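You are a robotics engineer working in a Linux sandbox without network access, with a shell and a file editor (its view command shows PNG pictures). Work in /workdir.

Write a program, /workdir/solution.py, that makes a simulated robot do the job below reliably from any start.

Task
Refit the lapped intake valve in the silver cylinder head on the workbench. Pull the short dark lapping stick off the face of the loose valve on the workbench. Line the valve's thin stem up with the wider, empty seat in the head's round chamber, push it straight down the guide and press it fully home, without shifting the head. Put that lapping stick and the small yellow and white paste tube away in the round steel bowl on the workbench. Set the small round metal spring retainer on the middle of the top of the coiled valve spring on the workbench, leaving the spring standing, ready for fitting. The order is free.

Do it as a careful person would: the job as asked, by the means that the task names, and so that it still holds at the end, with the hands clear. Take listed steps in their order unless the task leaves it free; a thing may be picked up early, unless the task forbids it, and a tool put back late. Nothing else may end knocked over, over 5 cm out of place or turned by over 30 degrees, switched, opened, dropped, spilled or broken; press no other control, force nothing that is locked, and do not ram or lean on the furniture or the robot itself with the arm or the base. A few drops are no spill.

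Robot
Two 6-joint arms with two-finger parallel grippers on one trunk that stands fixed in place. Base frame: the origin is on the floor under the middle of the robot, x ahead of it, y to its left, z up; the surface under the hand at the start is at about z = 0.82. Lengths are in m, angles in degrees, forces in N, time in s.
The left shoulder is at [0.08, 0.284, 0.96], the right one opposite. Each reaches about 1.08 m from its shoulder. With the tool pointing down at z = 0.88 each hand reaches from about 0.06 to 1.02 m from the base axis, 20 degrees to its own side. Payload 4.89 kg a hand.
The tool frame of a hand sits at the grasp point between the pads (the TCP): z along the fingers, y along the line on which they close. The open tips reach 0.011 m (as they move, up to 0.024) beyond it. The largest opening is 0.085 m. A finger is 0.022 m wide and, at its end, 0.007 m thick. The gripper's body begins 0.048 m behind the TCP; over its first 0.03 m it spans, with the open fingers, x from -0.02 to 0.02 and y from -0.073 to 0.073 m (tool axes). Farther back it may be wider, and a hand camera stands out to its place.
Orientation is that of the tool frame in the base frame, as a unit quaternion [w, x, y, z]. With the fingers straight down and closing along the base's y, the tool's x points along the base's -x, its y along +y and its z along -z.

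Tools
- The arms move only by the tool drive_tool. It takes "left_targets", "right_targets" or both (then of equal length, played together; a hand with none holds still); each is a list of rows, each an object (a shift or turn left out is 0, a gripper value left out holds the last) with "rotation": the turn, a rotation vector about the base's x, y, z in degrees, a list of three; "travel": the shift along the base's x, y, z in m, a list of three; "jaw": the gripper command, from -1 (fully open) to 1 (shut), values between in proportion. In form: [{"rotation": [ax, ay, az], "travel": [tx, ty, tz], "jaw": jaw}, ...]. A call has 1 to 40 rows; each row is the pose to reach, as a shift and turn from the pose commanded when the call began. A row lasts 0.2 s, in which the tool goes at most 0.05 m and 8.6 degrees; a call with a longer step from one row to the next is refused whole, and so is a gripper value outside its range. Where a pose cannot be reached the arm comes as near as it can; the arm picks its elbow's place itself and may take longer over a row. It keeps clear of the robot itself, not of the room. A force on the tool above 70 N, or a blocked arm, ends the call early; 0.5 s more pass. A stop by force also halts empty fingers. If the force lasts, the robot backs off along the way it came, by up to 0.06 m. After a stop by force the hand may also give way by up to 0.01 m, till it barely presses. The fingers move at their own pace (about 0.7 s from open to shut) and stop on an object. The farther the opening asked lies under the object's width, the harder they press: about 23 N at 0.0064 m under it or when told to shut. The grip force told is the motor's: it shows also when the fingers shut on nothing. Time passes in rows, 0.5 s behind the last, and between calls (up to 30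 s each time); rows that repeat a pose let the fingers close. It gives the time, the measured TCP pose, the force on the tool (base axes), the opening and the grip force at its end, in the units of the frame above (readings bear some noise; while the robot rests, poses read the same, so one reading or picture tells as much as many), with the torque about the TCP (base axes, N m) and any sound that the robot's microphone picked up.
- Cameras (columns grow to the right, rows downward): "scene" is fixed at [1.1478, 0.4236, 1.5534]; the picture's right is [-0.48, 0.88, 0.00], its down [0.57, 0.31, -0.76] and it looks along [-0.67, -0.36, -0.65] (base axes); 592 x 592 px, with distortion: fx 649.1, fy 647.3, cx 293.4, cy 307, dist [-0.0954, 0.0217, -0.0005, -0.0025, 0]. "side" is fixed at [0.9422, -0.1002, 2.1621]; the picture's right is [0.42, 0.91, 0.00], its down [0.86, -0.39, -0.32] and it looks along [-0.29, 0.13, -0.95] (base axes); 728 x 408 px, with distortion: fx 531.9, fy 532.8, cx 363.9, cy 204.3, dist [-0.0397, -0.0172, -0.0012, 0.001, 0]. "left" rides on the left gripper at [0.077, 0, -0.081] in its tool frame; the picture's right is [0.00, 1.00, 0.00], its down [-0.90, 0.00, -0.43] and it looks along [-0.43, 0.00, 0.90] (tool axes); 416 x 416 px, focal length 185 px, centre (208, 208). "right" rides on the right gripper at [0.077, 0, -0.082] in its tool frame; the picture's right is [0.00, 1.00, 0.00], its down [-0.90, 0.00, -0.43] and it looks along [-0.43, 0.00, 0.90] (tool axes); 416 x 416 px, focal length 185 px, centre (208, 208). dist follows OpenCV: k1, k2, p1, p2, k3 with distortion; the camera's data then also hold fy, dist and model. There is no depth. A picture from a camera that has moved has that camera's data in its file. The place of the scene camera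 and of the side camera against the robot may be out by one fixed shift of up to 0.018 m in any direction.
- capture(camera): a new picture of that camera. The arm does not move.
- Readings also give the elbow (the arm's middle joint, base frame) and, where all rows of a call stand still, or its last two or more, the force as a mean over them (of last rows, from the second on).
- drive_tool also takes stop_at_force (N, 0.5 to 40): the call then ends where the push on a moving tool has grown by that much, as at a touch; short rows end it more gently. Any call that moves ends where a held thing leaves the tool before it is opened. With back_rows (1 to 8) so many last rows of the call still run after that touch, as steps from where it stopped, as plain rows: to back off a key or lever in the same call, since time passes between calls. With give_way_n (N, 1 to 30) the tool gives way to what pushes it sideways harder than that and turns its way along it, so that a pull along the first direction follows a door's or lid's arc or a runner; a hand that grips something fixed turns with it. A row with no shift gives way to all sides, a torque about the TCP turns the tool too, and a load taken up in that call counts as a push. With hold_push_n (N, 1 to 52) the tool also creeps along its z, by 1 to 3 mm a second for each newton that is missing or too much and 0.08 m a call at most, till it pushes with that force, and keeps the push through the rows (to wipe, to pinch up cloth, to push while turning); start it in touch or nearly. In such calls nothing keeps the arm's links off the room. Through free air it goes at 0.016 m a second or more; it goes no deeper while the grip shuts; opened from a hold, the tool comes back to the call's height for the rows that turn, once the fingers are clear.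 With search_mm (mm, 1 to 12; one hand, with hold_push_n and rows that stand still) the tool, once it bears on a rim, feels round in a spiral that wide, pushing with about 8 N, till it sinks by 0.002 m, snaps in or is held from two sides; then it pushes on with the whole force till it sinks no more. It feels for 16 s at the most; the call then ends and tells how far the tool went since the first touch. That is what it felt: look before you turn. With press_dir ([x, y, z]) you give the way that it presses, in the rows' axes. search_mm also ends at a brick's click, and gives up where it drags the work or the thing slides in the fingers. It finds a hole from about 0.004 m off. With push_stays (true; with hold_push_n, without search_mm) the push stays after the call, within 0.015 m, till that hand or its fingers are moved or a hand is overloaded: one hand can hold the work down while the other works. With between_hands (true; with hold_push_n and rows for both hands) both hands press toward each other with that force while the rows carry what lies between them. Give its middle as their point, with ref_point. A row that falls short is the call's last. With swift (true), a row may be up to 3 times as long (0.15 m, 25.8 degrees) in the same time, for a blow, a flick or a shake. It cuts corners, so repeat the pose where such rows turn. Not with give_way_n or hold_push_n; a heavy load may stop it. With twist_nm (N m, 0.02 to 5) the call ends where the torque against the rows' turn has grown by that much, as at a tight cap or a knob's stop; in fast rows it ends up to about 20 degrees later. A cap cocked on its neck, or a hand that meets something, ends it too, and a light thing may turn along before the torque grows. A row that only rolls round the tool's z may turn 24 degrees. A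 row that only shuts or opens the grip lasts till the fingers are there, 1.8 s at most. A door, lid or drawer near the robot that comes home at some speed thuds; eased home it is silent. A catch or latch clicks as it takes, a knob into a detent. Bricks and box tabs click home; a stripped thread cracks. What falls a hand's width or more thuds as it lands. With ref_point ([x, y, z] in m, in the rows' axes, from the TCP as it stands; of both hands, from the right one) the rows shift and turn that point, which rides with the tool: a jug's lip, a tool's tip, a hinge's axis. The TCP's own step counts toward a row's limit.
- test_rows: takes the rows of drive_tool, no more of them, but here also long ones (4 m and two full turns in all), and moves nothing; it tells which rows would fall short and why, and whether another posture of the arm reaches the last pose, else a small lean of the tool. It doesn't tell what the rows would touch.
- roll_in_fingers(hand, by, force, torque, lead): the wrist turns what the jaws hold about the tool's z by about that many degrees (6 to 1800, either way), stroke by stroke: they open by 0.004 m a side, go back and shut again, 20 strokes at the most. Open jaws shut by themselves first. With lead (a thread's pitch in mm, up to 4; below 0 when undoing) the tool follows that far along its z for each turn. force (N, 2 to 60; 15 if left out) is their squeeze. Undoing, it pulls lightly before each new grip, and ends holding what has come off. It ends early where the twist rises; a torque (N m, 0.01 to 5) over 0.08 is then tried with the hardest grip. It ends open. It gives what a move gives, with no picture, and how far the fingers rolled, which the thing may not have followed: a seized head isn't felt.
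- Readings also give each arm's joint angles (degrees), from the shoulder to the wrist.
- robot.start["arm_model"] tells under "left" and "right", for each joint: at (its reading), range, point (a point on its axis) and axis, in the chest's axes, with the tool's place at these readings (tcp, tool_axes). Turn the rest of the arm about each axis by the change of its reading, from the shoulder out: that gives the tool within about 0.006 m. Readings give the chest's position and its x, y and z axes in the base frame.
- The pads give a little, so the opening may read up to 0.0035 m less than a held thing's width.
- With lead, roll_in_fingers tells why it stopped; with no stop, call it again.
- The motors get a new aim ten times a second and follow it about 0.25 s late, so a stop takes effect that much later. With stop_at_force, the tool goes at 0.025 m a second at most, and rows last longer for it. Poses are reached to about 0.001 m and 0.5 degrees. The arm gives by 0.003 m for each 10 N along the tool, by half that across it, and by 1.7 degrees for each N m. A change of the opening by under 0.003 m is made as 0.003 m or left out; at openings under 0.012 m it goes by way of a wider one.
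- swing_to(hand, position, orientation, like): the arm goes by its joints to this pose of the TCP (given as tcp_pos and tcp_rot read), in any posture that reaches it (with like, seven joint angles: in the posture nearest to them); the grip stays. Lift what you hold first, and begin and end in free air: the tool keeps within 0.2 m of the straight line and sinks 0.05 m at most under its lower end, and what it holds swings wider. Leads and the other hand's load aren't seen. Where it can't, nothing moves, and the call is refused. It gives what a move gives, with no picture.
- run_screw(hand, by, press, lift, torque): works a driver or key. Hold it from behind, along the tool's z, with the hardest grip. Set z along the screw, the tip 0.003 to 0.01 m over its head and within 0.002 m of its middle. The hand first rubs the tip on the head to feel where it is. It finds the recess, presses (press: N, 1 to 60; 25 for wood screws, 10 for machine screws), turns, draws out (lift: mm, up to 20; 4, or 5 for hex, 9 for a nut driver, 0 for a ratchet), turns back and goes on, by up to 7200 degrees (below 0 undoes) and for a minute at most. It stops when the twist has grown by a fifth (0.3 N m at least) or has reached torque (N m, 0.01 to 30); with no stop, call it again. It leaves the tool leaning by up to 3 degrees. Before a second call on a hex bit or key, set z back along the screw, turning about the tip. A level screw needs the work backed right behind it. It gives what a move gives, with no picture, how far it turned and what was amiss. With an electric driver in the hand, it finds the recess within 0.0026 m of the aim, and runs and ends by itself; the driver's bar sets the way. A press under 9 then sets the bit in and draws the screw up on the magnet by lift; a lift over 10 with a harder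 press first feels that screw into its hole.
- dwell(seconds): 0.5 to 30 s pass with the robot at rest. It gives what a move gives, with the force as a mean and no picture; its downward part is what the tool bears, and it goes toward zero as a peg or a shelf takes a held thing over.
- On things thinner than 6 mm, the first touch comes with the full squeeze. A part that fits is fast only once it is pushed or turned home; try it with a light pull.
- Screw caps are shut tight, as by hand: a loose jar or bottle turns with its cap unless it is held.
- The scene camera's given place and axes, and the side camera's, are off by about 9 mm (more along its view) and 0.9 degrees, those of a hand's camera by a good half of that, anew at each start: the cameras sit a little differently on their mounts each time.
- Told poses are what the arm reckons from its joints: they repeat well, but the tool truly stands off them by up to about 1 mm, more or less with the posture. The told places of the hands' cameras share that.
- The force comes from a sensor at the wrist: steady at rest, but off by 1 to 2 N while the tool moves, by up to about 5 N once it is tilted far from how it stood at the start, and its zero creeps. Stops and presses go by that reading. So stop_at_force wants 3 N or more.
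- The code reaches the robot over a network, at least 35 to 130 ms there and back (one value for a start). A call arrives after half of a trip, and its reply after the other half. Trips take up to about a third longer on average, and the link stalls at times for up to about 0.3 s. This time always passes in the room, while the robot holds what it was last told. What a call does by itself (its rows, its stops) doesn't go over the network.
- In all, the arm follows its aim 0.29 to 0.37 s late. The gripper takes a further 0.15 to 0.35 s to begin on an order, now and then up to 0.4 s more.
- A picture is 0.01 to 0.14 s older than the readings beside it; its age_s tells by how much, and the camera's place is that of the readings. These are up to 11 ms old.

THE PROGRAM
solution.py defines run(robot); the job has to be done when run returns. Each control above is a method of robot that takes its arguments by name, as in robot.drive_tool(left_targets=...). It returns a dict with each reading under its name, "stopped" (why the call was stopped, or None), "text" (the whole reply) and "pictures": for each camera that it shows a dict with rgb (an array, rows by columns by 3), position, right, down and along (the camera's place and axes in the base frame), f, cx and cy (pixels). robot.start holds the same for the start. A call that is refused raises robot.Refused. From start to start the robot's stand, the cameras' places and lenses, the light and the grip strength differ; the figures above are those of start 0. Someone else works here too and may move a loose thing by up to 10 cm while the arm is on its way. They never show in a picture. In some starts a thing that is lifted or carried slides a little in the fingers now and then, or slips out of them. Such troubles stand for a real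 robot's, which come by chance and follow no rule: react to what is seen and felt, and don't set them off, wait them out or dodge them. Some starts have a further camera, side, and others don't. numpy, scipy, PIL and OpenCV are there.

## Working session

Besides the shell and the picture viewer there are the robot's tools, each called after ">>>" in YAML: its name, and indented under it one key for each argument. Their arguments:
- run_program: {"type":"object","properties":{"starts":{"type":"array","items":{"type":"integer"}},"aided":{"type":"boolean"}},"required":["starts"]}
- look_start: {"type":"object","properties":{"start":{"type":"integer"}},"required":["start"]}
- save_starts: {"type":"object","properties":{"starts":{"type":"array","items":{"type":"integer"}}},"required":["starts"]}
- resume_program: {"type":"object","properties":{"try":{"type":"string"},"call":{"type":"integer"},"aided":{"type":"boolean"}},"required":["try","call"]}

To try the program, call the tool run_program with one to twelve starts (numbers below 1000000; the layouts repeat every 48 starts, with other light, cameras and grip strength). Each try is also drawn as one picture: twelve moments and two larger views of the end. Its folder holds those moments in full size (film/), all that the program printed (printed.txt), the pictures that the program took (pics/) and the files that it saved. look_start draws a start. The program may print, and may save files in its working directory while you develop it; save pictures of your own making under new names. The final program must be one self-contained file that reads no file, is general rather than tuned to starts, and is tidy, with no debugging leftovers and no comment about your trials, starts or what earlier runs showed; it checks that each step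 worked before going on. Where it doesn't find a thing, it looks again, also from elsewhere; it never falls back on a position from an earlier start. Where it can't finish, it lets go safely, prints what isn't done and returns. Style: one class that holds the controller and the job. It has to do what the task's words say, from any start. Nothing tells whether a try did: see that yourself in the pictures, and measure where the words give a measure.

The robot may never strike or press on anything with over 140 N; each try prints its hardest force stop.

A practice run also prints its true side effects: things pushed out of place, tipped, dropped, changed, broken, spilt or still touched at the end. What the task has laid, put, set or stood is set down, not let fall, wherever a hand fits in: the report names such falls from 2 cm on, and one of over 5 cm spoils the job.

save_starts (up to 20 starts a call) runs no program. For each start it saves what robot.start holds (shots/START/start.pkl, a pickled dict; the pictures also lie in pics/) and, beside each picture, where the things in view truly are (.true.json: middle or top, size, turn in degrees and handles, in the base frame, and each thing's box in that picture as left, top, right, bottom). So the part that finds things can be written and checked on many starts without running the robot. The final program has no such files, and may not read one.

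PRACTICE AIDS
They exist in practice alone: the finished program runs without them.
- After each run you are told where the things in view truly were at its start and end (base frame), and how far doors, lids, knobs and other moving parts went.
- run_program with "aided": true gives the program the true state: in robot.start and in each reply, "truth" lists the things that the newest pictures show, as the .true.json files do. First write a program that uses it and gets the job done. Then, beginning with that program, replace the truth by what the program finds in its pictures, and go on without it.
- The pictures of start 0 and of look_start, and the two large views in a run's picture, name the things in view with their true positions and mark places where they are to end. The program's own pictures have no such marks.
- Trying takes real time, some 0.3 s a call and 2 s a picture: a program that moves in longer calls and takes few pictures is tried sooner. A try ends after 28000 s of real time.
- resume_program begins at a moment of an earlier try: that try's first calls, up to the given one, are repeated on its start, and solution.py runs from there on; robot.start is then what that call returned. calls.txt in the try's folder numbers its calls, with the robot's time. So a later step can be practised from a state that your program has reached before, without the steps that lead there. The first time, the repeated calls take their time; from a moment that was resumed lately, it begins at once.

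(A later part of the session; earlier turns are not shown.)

>>> run_program:
  starts: [9,15,17,18,19,22,23,26,27,28]
  aided: true

```text
start 9: the program ran to its end; ended at 470 s after 234 calls; force stops 0; side effects: none; picture: runs/024_start9/film.png
truly, at the start (base frame, m): intake valve middle [0.585, 0.1, 0.835], turned -136.0 degrees; intake valve guide top [0.624, -0.058, 0.834], turned 15.0 degrees; lapping stick middle [0.648, 0.076, 0.829], turned -136.0 degrees; steel wash bowl middle [0.83, 0.06, 0.85], turned -90.0 degrees; valve paste tube middle [0.529, -0.22, 0.829], turned 10.0 degrees; spring retainer middle [0.43, 0.24, 0.823], turned -90.0 degrees; valve spring middle [0.55, 0.28, 0.838], turned -90.0 degrees; cotton rag middle [0.578, 0.476, 0.821], its own corners [[0.47, 0.583, 0.822], [0.471, 0.367, 0.822], [0.689, 0.368, 0.821], [0.685, 0.588, 0.822]], 98% lying open; steel valve tray middle [0.75, 0.26, 0.842], turned -84.0 degrees; exhaust valve middle [0.63, -0.083, 0.867], turned 15.0 degrees; cylinder head middle [0.615, -0.069, 0.865], turned 15.0 degrees; tube cap middle [0.499, -0.22, 0.83], turned 10.0 degrees; torch middle [0.88, 0.47, 0.842], turned -75.0 degrees
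truly, at the end (base frame, m): intake valve middle [0.585, 0.1, 0.835], turned -136.0 degrees; intake valve guide top [0.624, -0.058, 0.834], turned 15.0 degrees; lapping stick middle [0.648, 0.076, 0.829], turned -136.0 degrees; steel wash bowl middle [0.83, 0.06, 0.85], turned -90.0 degrees; valve paste tube middle [0.827, 0.07, 0.833], turned 44.0 degrees; spring retainer middle [0.43, 0.24, 0.823], turned -90.0 degrees; valve spring middle [0.55, 0.28, 0.838], turned -90.0 degrees; bottle cap middle [0.35, -0.7, 1.019], turned -90.0 degrees; labelled petrol bottle middle [0.35, -0.7, 0.921], turned -90.0 degrees; paint brush middle [0.55, -0.58, 0.827], turned -70.0 degrees; cotton rag middle [0.578, 0.476, 0.821], its own corners [[0.47, 0.583, 0.822], [0.471, 0.367, 0.822], [0.689, 0.368, 0.821], [0.685, 0.588, 0.822]], 98% lying open; wire brush middle [0.663, -0.309, 0.828], turned -122.0 degrees
truly, parts that move: left workbench drawer slides from 0 (shut) to 320 (open) mm: 0 at the start, 0 to 0 on the way, 0 at the end; right workbench drawer slides from 0 (shut) to 320 (open) mm: 0 at the start, 0 to 0 on the way, 0 at the end
scenario tube_brush
t=228 Trouble: injected drop of the tube.
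t=287 Trouble: the tube slipped out of the right hand.
t=314 Trouble: injected drop of the tube.
t=351 Trouble: injected drop of the tube.
t=379 Trouble: the right hand cannot get at the tube.
t=470 All is done.

start 15: the program ran to its end; ended at 367 s after 177 calls; force stops 0; side effects: none; picture: runs/024_start15/film.png
truly, at the start (base frame, m): intake valve middle [0.585, 0.1, 0.835], turned -136.0 degrees; lapping stick middle [0.648, 0.076, 0.829], turned -136.0 degrees; steel wash bowl middle [0.83, 0.06, 0.85], turned -90.0 degrees; valve paste tube middle [0.529, -0.22, 0.829], turned 10.0 degrees; spring retainer middle [0.43, 0.24, 0.823], turned -90.0 degrees; valve spring middle [0.55, 0.28, 0.838], turned -90.0 degrees; exhaust valve middle [0.63, -0.083, 0.867], turned 15.0 degrees; cylinder head middle [0.615, -0.069, 0.865], turned 15.0 degrees; cotton rag middle [0.578, 0.476, 0.821], its own corners [[0.47, 0.583, 0.822], [0.471, 0.367, 0.822], [0.689, 0.368, 0.821], [0.685, 0.588, 0.822]], 98% lying open; tube cap middle [0.499, -0.22, 0.83], turned 10.0 degrees; steel valve tray middle [0.75, 0.26, 0.842], turned -84.0 degrees; wire brush middle [0.658, -0.309, 0.828], turned -110.0 degrees; torch middle [0.88, 0.47, 0.842], turned -75.0 degrees
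truly, at the end (base frame, m): intake valve middle [0.585, 0.1, 0.835], turned -136.0 degrees; intake valve guide top [0.624, -0.058, 0.834], turned 15.0 degrees; lapping stick middle [0.648, 0.076, 0.829], turned -136.0 degrees; steel wash bowl middle [0.83, 0.06, 0.85], turned -90.0 degrees; valve paste tube middle [0.821, 0.066, 0.833], turned -139.0 degrees; spring retainer middle [0.43, 0.24, 0.823], turned -90.0 degrees; valve spring middle [0.55, 0.28, 0.838], turned -90.0 degrees; bottle cap middle [0.35, -0.7, 1.019], turned -90.0 degrees; labelled petrol bottle middle [0.35, -0.7, 0.921], turned -90.0 degrees; paint brush middle [0.55, -0.58, 0.827], turned -70.0 degrees; cotton rag middle [0.578, 0.476, 0.821], its own corners [[0.47, 0.583, 0.822], [0.471, 0.367, 0.822], [0.689, 0.368, 0.821], [0.685, 0.588, 0.822]], 98% lying open; wire brush middle [0.653, -0.308, 0.828], turned -107.0 degrees
truly, parts that move: right workbench drawer slides from 0 (shut) to 320 (open) mm: 0 at the start, 0 to 0 on the way, 0 at the end; left workbench drawer slides from 0 (shut) to 320 (open) mm: 0 at the start, 0 to 0 on the way, 0 at the end
scenario tube_brush
t=228 Trouble: injected drop of the tube.
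t=265 Trouble: injected drop of the tube.
t=303 Trouble: injected drop of the tube.
t=367 All is done.

start 17: the program ran to its end; ended at 389 s after 190 calls; force stops 0; side effects: none; picture: runs/024_start17/film.png
truly, at the start (base frame, m): intake valve middle [0.585, 0.05, 0.835], turned -136.0 degrees; intake valve guide top [0.624, -0.108, 0.834], turned 15.0 degrees; lapping stick middle [0.648, 0.026, 0.829], turned -136.0 degrees; steel wash bowl middle [0.83, 0.01, 0.85], turned -90.0 degrees; valve paste tube middle [0.529, -0.27, 0.829], turned 10.0 degrees; spring retainer middle [0.43, 0.19, 0.823], turned -90.0 degrees; valve spring middle [0.55, 0.23, 0.838], turned -90.0 degrees; exhaust valve middle [0.63, -0.133, 0.867], turned 15.0 degrees; cylinder head middle [0.615, -0.119, 0.865], turned 15.0 degrees; wire brush middle [0.658, -0.359, 0.828], turned -110.0 degrees; steel valve tray middle [0.75, 0.21, 0.842], turned -84.0 degrees; cotton rag middle [0.578, 0.426, 0.821], its own corners [[0.47, 0.532, 0.822], [0.471, 0.317, 0.822], [0.689, 0.318, 0.821], [0.685, 0.538, 0.822]], 98% lying open; tube cap middle [0.499, -0.27, 0.83], turned 10.0 degrees; oil can middle [0.87, -0.4, 0.913], turned 70.0 degrees; torch middle [0.88, 0.42, 0.842], turned -75.0 degrees
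truly, at the end (base frame, m): intake valve middle [0.585, 0.05, 0.835], turned -136.0 degrees; lapping stick middle [0.648, 0.026, 0.829], turned -136.0 degrees; steel wash bowl middle [0.83, 0.01, 0.85], turned -90.0 degrees; valve paste tube middle [0.827, 0.021, 0.833], turned 37.0 degrees; spring retainer middle [0.43, 0.19, 0.823], turned -90.0 degrees; valve spring middle [0.55, 0.23, 0.838], turned -90.0 degrees; bottle cap middle [0.35, -0.75, 1.019], turned -90.0 degrees; labelled petrol bottle middle [0.35, -0.75, 0.921], turned -90.0 degrees; cotton rag middle [0.578, 0.426, 0.821], its own corners [[0.47, 0.532, 0.822], [0.471, 0.317, 0.822], [0.689, 0.318, 0.821], [0.685, 0.538, 0.822]], 98% lying open; paint brush middle [0.55, -0.63, 0.827], turned -70.0 degrees; spray can middle [0.3, -0.83, 1.411], turned 175.0 degrees; wire brush middle [0.661, -0.36, 0.828], turned -120.0 degrees
truly, parts that move: left workbench drawer slides from 0 (shut) to 320 (open) mm: 0 at the start, 0 to 0 on the way, 0 at the end
scenario tube_brush
t=221 Trouble: injected drop of the tube.
t=259 Trouble: injected drop of the tube.
t=325 Trouble: injected drop of the tube.
t=388 All is done.

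start 18: the program ran to its end; ended at 449 s after 219 calls; force stops 0; side effects: none; picture: runs/024_start18/film.png
truly, at the start (base frame, m): intake valve middle [0.585, 0.1, 0.835], turned -136.0 degrees; intake valve guide top [0.624, -0.058, 0.834], turned 15.0 degrees; lapping stick middle [0.648, 0.076, 0.829], turned -136.0 degrees; steel wash bowl middle [0.83, 0.06, 0.85], turned -90.0 degrees; valve paste tube middle [0.529, -0.22, 0.829], turned 10.0 degrees; spring retainer middle [0.43, 0.24, 0.823], turned -90.0 degrees; valve spring middle [0.55, 0.28, 0.838], turned -90.0 degrees; cotton rag middle [0.578, 0.476, 0.821], its own corners [[0.47, 0.583, 0.822], [0.471, 0.367, 0.822], [0.689, 0.368, 0.821], [0.685, 0.588, 0.822]], 98% lying open; steel valve tray middle [0.75, 0.26, 0.842], turned -84.0 degrees; exhaust valve middle [0.63, -0.083, 0.867], turned 15.0 degrees; cylinder head middle [0.615, -0.069, 0.865], turned 15.0 degrees; tube cap middle [0.499, -0.22, 0.83], turned 10.0 degrees; torch middle [0.88, 0.47, 0.842], turned -75.0 degrees
truly, at the end (base frame, m): intake valve middle [0.585, 0.1, 0.835], turned -136.0 degrees; intake valve guide top [0.624, -0.058, 0.834], turned 15.0 degrees; lapping stick middle [0.648, 0.076, 0.829], turned -136.0 degrees; steel wash bowl middle [0.83, 0.06, 0.85], turned -90.0 degrees; valve paste tube middle [0.826, 0.069, 0.827], turned -147.0 degrees; spring retainer middle [0.43, 0.24, 0.823], turned -90.0 degrees; valve spring middle [0.55, 0.28, 0.838], turned -90.0 degrees; bottle cap middle [0.35, -0.7, 1.019], turned -90.0 degrees; labelled petrol bottle middle [0.35, -0.7, 0.921], turned -90.0 degrees; paint brush middle [0.55, -0.58, 0.827], turned -70.0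 degrees; cotton rag middle [0.578, 0.476, 0.821], its own corners [[0.47, 0.583, 0.822], [0.471, 0.367, 0.822], [0.689, 0.368, 0.821], [0.685, 0.588, 0.822]], 98% lying open; wire brush middle [0.656, -0.319, 0.828], turned -114.0 degrees
truly, parts that move: left workbench drawer slides from 0 (shut) to 320 (open) mm: 0 at the start, 0 to 0 on the way, 0 at the end
scenario tube_brush
t=219 Trouble: the tube slipped out of the right hand.
t=244 Trouble: injected drop of the tube.
t=280 Trouble: injected drop of the tube.
t=316 Trouble: the right hand missed the tube.
t=318 Trouble: the right hand fell short of its goal.
t=356 Trouble: injected drop of the tube.
t=449 All is done.

start 19: the program ran to its end; ended at 541 s after 267 calls; force stops 0; side effects: none; picture: runs/024_start19/film.png
truly, at the start (base frame, m): intake valve middle [0.585, 0.0, 0.835], turned -136.0 degrees; intake valve guide top [0.624, -0.158, 0.834], turned 15.0 degrees; lapping stick middle [0.648, -0.024, 0.829], turned -136.0 degrees; steel wash bowl middle [0.83, -0.04, 0.85], turned -90.0 degrees; valve paste tube middle [0.529, -0.32, 0.829], turned 10.0 degrees; spring retainer middle [0.43, 0.14, 0.823], turned -90.0 degrees; valve spring middle [0.55, 0.18, 0.838], turned -90.0 degrees; exhaust valve middle [0.63, -0.183, 0.867], turned 15.0 degrees; cylinder head middle [0.615, -0.169, 0.865], turned 15.0 degrees; cotton rag middle [0.578, 0.376, 0.821], its own corners [[0.47, 0.482, 0.822], [0.471, 0.267, 0.822], [0.689, 0.268, 0.821], [0.685, 0.488, 0.822]], 98% lying open; tube cap middle [0.499, -0.32, 0.83], turned 10.0 degrees; wire brush middle [0.658, -0.409, 0.828], turned -110.0 degrees; steel valve tray middle [0.75, 0.16, 0.842],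 turned -84.0 degrees; oil can middle [0.87, -0.45, 0.913], turned 70.0 degrees
truly, at the end (base frame, m): intake valve middle [0.585, 0.0, 0.835], turned -136.0 degrees; intake valve guide top [0.624, -0.158, 0.834], turned 15.0 degrees; lapping stick middle [0.648, -0.024, 0.829], turned -136.0 degrees; steel wash bowl middle [0.83, -0.04, 0.85], turned -90.0 degrees; valve paste tube middle [0.83, -0.029, 0.833], turned 36.0 degrees; spring retainer middle [0.43, 0.14, 0.823], turned -90.0 degrees; valve spring middle [0.55, 0.18, 0.838], turned -90.0 degrees; bottle cap middle [0.35, -0.8, 1.019], turned -90.0 degrees; labelled petrol bottle middle [0.35, -0.8, 0.921], turned -90.0 degrees; cotton rag middle [0.578, 0.376, 0.821], its own corners [[0.47, 0.482, 0.822], [0.471, 0.267, 0.822], [0.689, 0.268, 0.821], [0.685, 0.488, 0.822]], 98% lying open; paint brush middle [0.55, -0.68, 0.827], turned -70.0 degrees; wire brush middle [0.652, -0.407, 0.828], turned -108.0 degrees
truly, parts that move: left workbench drawer slides from 0 (shut) to 320 (open) mm: 0 at the start, 0 to 0 on the way, 0 at the end; right workbench drawer slides from 0 (shut) to 320 (open) mm: 0 at the start, 0 to 0 on the way, 0 at the end
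scenario tube_brush
t=210 Trouble: the tube slipped out of the right hand.
t=255 Trouble: injected drop of the tube.
t=331 Trouble: injected drop of the tube.
t=360 Trouble: the right hand cannot get at the tube.
t=414 Trouble: injected drop of the tube.
t=450 Trouble: the right hand missed the tube.
t=541 All is done.

start 22: the program ran to its end; ended at 519 s after 251 calls; force stops 0; side effects: bench wire brush was pushed out of place; picture: runs/024_start22/film.png
truly, at the start (base frame, m): intake valve middle [0.585, 0.0, 0.835], turned -136.0 degrees; intake valve guide top [0.624, -0.158, 0.834], turned 15.0 degrees; lapping stick middle [0.648, -0.024, 0.829], turned -136.0 degrees; steel wash bowl middle [0.83, -0.04, 0.85], turned -90.0 degrees; valve paste tube middle [0.529, -0.32, 0.829], turned 10.0 degrees; spring retainer middle [0.43, 0.14, 0.823], turned -90.0 degrees; valve spring middle [0.55, 0.18, 0.838], turned -90.0 degrees; exhaust valve middle [0.63, -0.183, 0.867], turned 15.0 degrees; cylinder head middle [0.615, -0.169, 0.865], turned 15.0 degrees; tube cap middle [0.499, -0.32, 0.83], turned 10.0 degrees; wire brush middle [0.658, -0.409, 0.828], turned -110.0 degrees; steel valve tray middle [0.75, 0.16, 0.842], turned -84.0 degrees; cotton rag middle [0.578, 0.376, 0.821], its own corners [[0.47, 0.482, 0.822], [0.471, 0.267, 0.822], [0.689, 0.268, 0.821], [0.685, 0.488, 0.822]], 98% lying open
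truly, at the end (base frame, m): intake valve middle [0.585, 0.0, 0.835], turned -136.0 degrees; intake valve guide top [0.624, -0.158, 0.834], turned 15.0 degrees; lapping stick middle [0.648, -0.024, 0.829], turned -136.0 degrees; steel wash bowl middle [0.83, -0.04, 0.85], turned -90.0 degrees; valve paste tube middle [0.827, -0.031, 0.827], turned -154.0 degrees; spring retainer middle [0.43, 0.14, 0.823], turned -90.0 degrees; valve spring middle [0.55, 0.18, 0.838], turned -90.0 degrees; labelled petrol bottle middle [0.35, -0.8, 0.921], turned -90.0 degrees; cotton rag middle [0.578, 0.376, 0.821], its own corners [[0.47, 0.482, 0.822], [0.471, 0.267, 0.822], [0.689, 0.268, 0.821], [0.685, 0.488, 0.822]], 98% lying open; paint brush middle [0.55, -0.68, 0.827], turned -70.0 degrees
scenario tube_brush
t=231 Trouble: injected drop of the tube.
t=308 Trouble: the right hand missed the tube.
t=380 Trouble: injected drop of the tube.
t=417 Trouble: injected drop of the tube.
t=519 All is done.

start 23: the program ran to its end; ended at 704 s after 349 calls; force stops 0; side effects: none; picture: runs/024_start23/film.png
truly, at the start (base frame, m): intake valve middle [0.585, 0.05, 0.835], turned -136.0 degrees; intake valve guide top [0.624, -0.108, 0.834], turned 15.0 degrees; lapping stick middle [0.648, 0.026, 0.829], turned -136.0 degrees; steel wash bowl middle [0.83, 0.01, 0.85], turned -90.0 degrees; valve paste tube middle [0.529, -0.27, 0.829], turned 10.0 degrees; spring retainer middle [0.43, 0.19, 0.823], turned -90.0 degrees; valve spring middle [0.55, 0.23, 0.838], turned -90.0 degrees; exhaust valve middle [0.63, -0.133, 0.867], turned 15.0 degrees; cylinder head middle [0.615, -0.119, 0.865], turned 15.0 degrees; tube cap middle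 [0.499, -0.27, 0.83], turned 10.0 degrees; cotton rag middle [0.578, 0.426, 0.821], its own corners [[0.47, 0.533, 0.822], [0.471, 0.317, 0.822], [0.689, 0.318, 0.821], [0.685, 0.538, 0.822]], 98% lying open; steel valve tray middle [0.75, 0.21, 0.842], turned -84.0 degrees
truly, at the end (base frame, m): intake valve middle [0.585, 0.05, 0.835], turned -136.0 degrees; intake valve guide top [0.624, -0.108, 0.834], turned 15.0 degrees; lapping stick middle [0.648, 0.026, 0.829], turned -136.0 degrees; steel wash bowl middle [0.83, 0.01, 0.85], turned -90.0 degrees; valve paste tube middle [0.516, -0.291, 0.829], turned 14.0 degrees; spring retainer middle [0.43, 0.19, 0.823], turned -90.0 degrees; valve spring middle [0.55, 0.23, 0.838], turned -90.0 degrees; bottle cap middle [0.35, -0.75, 1.019], turned -90.0 degrees; labelled petrol bottle middle [0.35, -0.75, 0.921], turned -90.0 degrees; cotton rag middle [0.578, 0.426, 0.821], its own corners [[0.47, 0.533, 0.822], [0.471, 0.317, 0.822], [0.689, 0.318, 0.821], [0.685, 0.538, 0.822]], 98% lying open; paint brush middle [0.55, -0.63, 0.827], turned -70.0 degrees; tube cap middle [0.487, -0.293, 0.83], turned 14.0 degrees; wire brush middle [0.645, -0.363, 0.828], turned -116.0 degrees
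truly, parts that move: left workbench drawer slides from 0 (shut) to 320 (open) mm: 0 at the start, 0 to 0 on the way, 0 at the end
scenario tube_brush
t=222 Trouble: the tube slipped out of the right hand.
t=238 Trouble: the tube has been moved.
t=261 Trouble: the tube slipped out of the right hand.
t=304 Trouble: the tube slipped out of the right hand.
t=327 Trouble: the tube slipped out of the right hand.
t=360 Trouble: the tube slipped out of the right hand.
t=400 Trouble: injected drop of the tube.
t=498 Trouble: injected drop of the tube.
t=571 Trouble: injected drop of the tube.
t=635 Trouble: the tube slipped out of the right hand.
t=675 Trouble: the tube slipped out of the right hand.
t=701 Trouble: the tube slipped out of the right hand.
t=704 Not done: the paste tube is not in the bowl.

start 26: the program ran to its end; ended at 730 s after 338 calls; force stops 0; side effects: none; picture: runs/024_start26/film.png
truly, at the start (base frame, m): intake valve middle [0.585, 0.05, 0.835], turned -136.0 degrees; intake valve guide top [0.624, -0.108, 0.834], turned 15.0 degrees; lapping stick middle [0.648, 0.026, 0.829], turned -136.0 degrees; steel wash bowl middle [0.83, 0.01, 0.85], turned -90.0 degrees; valve paste tube middle [0.529, -0.27, 0.829], turned 10.0 degrees; spring retainer middle [0.43, 0.19, 0.823], turned -90.0 degrees; valve spring middle [0.55, 0.23, 0.838], turned -90.0 degrees; exhaust valve middle [0.63, -0.133, 0.867], turned 15.0 degrees; cylinder head middle [0.615, -0.119, 0.865], turned 15.0 degrees; tube cap middle [0.499, -0.27, 0.83], turned 10.0 degrees; cotton rag middle [0.578, 0.426, 0.821], its own corners [[0.47, 0.532, 0.822], [0.471, 0.317, 0.822], [0.689, 0.318, 0.821], [0.685, 0.538, 0.822]], 98% lying open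; wire brush middle [0.658, -0.359, 0.828], turned -110.0 degrees; steel valve tray middle [0.75, 0.21, 0.842], turned -84.0 degrees
truly, at the end (base frame, m): intake valve middle [0.585, 0.05, 0.835], turned -136.0 degrees; intake valve guide top [0.622, -0.107, 0.834], turned 15.0 degrees; lapping stick middle [0.648, 0.026, 0.829], turned -136.0 degrees; steel wash bowl middle [0.83, 0.01, 0.85], turned -90.0 degrees; valve paste tube middle [0.829, 0.02, 0.833], turned 40.0 degrees; spring retainer middle [0.43, 0.19, 0.823], turned -90.0 degrees; valve spring middle [0.55, 0.23, 0.838], turned -90.0 degrees; bottle cap middle [0.35, -0.75, 1.019], turned -90.0 degrees; labelled petrol bottle middle [0.35, -0.75, 0.921], turned -90.0 degrees; cotton rag middle [0.578, 0.426, 0.821], its own corners [[0.47, 0.532, 0.822], [0.471, 0.317, 0.822], [0.689, 0.318, 0.821], [0.685, 0.538, 0.822]], 98% lying open; paint brush middle [0.55, -0.63, 0.827], turned -70.0 degrees; wire brush middle [0.657, -0.359, 0.828], turned -115.0 degrees
truly, parts that move: left workbench drawer slides from 0 (shut) to 320 (open) mm: 0 at the start, 0 to 0 on the way, 0 at the end; right workbench drawer slides from 0 (shut) to 320 (open) mm: 0 at the start, 0 to 0 on the way, 0 at the end
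scenario tube_brush
t=219 Trouble: injected drop of the tube.
t=265 Trouble: injected drop of the tube.
t=327 Trouble: the tube slipped out of the right hand.
t=348 Trouble: the tube slipped out of the right hand.
t=376 Trouble: injected drop of the tube.
t=408 Trouble: the right hand cannot get at the tube.
t=440 Trouble: the right hand cannot get at the tube.
t=500 Trouble: the right hand cannot get at the tube.
t=500 Trouble: a place is out of the right hand's reach.
t=557 Trouble: the right hand cannot get at the tube.
t=557 Trouble: a place is out of the right hand's reach.
t=587 Trouble: the right hand cannot get at the tube.
t=587 Trouble: a place is out of the right hand's reach.
t=617 Trouble: the right hand cannot get at the tube.
t=617 Trouble: a place is out of the right hand's reach.
t=730 All is done.

start 27: the program ran to its end; ended at 520 s after 255 calls; force stops 0; side effects: none; picture: runs/024_start27/film.png
truly, at the start (base frame, m): intake valve middle [0.585, 0.1, 0.835], turned -136.0 degrees; intake valve guide top [0.624, -0.058, 0.834], turned 15.0 degrees; lapping stick middle [0.648, 0.076, 0.829], turned -136.0 degrees; steel wash bowl middle [0.83, 0.06, 0.85], turned -90.0 degrees; valve paste tube middle [0.529, -0.22, 0.829], turned 10.0 degrees; spring retainer middle [0.43, 0.24, 0.823], turned -90.0 degrees; valve spring middle [0.55, 0.28, 0.838], turned -90.0 degrees; exhaust valve middle [0.63, -0.083, 0.867], turned 15.0 degrees; cylinder head middle [0.615, -0.069, 0.865], turned 15.0 degrees; tube cap middle [0.499, -0.22, 0.83], turned 10.0 degrees; wire brush middle [0.658, -0.309, 0.828], turned -110.0 degrees; cotton rag middle [0.578, 0.476, 0.821], its own corners [[0.47, 0.582, 0.822],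 [0.471, 0.367, 0.822], [0.689, 0.368, 0.821], [0.685, 0.588, 0.822]], 98% lying open; steel valve tray middle [0.75, 0.26, 0.842], turned -84.0 degrees
truly, at the end (base frame, m): intake valve middle [0.585, 0.1, 0.835], turned -136.0 degrees; intake valve guide top [0.624, -0.058, 0.834], turned 15.0 degrees; lapping stick middle [0.648, 0.076, 0.829], turned -136.0 degrees; steel wash bowl middle [0.83, 0.06, 0.85], turned -90.0 degrees; valve paste tube middle [0.827, 0.07, 0.833], turned 43.0 degrees; spring retainer middle [0.43, 0.24, 0.823], turned -90.0 degrees; valve spring middle [0.55, 0.28, 0.838], turned -90.0 degrees; bottle cap middle [0.35, -0.7, 1.019], turned -90.0 degrees; labelled petrol bottle middle [0.35, -0.7, 0.921], turned -90.0 degrees; paint brush middle [0.55, -0.58, 0.827], turned -70.0 degrees; cotton rag middle [0.578, 0.476, 0.821], its own corners [[0.47, 0.582, 0.822], [0.471, 0.367, 0.822], [0.689, 0.368, 0.821], [0.685, 0.588, 0.822]], 98% lying open; wire brush middle [0.66, -0.311, 0.828], turned -117.0 degrees
truly, parts that move: left workbench drawer slides from 0 (shut) to 320 (open) mm: 0 at the start, 0 to 0 on the way, 0 at the end
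scenario tube_brush
t=224 Trouble: injected drop of the tube.
t=271 Trouble: the tube has been moved.
t=306 Trouble: injected drop of the tube.
t=333 Trouble: the tube has been moved.
t=366 Trouble: the tube slipped out of the right hand.
t=416 Trouble: the tube has been moved.
t=454 Trouble: injected drop of the tube.
t=520 All is done.

start 28: the program ran to its end; ended at 545 s after 270 calls; force stops 0; side effects: none; picture: runs/024_start28/film.png
truly, at the start (base frame, m): intake valve middle [0.585, 0.0, 0.835], turned -136.0 degrees; intake valve guide top [0.624, -0.158, 0.834], turned 15.0 degrees; lapping stick middle [0.648, -0.024, 0.829], turned -136.0 degrees; steel wash bowl middle [0.83, -0.04, 0.85], turned -90.0 degrees; valve paste tube middle [0.529, -0.32, 0.829], turned 10.0 degrees; spring retainer middle [0.43, 0.14, 0.823], turned -90.0 degrees; valve spring middle [0.55, 0.18, 0.838], turned -90.0 degrees; exhaust valve middle [0.63, -0.183, 0.867], turned 15.0 degrees; cylinder head middle [0.615, -0.169, 0.865], turned 15.0 degrees; tube cap middle [0.499, -0.32, 0.83], turned 10.0 degrees; cotton rag middle [0.578, 0.376, 0.821], its own corners [[0.47, 0.482, 0.822], [0.471, 0.267, 0.822], [0.689, 0.268, 0.821], [0.685, 0.488, 0.822]], 98% lying open; steel valve tray middle [0.75, 0.16, 0.842], turned -84.0 degrees; wire brush middle [0.658, -0.409, 0.828], turned -110.0 degrees
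truly, at the end (base frame, m): intake valve middle [0.467, 0.06, 0.828], turned -51.0 degrees; intake valve guide top [0.624, -0.158, 0.834], turned 15.0 degrees; lapping stick middle [0.839, -0.06, 0.831], turned -63.0 degrees; steel wash bowl middle [0.83, -0.04, 0.85], turned -90.0 degrees; valve paste tube middle [0.827, -0.029, 0.833], turned 38.0 degrees; spring retainer middle [0.43, 0.14, 0.823], turned -90.0 degrees; valve spring middle [0.55, 0.18, 0.838], turned -90.0 degrees; labelled petrol bottle middle [0.35, -0.8, 0.921], turned -90.0 degrees; cotton rag middle [0.578, 0.376, 0.821], its own corners [[0.47, 0.482, 0.822], [0.471, 0.267, 0.822], [0.689, 0.268, 0.821], [0.685, 0.488, 0.822]], 98% lying open; paint brush middle [0.55, -0.68, 0.827], turned -70.0 degrees; wire brush middle [0.658, -0.409, 0.828], turned -110.0 degrees
scenario stick_lane
t=304 Trouble: injected drop of the stick.
t=407 Trouble: injected drop of the stick.
t=457 Trouble: injected drop of the stick.
t=545 All is done.
```

```bash
cd /workdir; wc -l dev/main.py dev/job.py; cat dev/build.sh; ls runs | tail -30; cat dev/lg.sh
```

```text
  460 dev/main.py
  857 dev/job.py
 1317 total
#!/bin/sh
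# usage: build.sh [final | extra.py]
cd /workdir
if [ "$1" = final ]; then cat dev/main.py dev/job.py > solution.py; else cat dev/main.py dev/job.py dev/wrap.py $1 > solution.py; fi
python3 -m py_compile solution.py && wc -l solution.py
021_start18
021_start19
021_start22
021_start26
021_start8
021_start9
022_start17
022_start18
022_start19
022_start22
022_start26
022_start42
022_start8
022_start9
023_start17
023_start19
023_start26
023_start42
023_start8
023_start9
024_start15
024_start17
024_start18
024_start19
024_start22
024_start23
024_start26
024_start27
024_start28
024_start9
#!/bin/sh
# lg.sh run from-pattern nth lines
awk -v p="$2" -v n="$3" '$0 ~ p {c++} c>=n' /workdir/runs/$1/log.txt | grep -v "TEXT \['stopped in row [0-9]* ([a-z]* hand): the force on the tool ch\|<park\|^find \|^pick_up\|^fallen_on\|^clear_hands\|      pic " | sed 's/ e \[[^]]*\]//; s/  */ /g' | cut -c1-150 | head -$4
```

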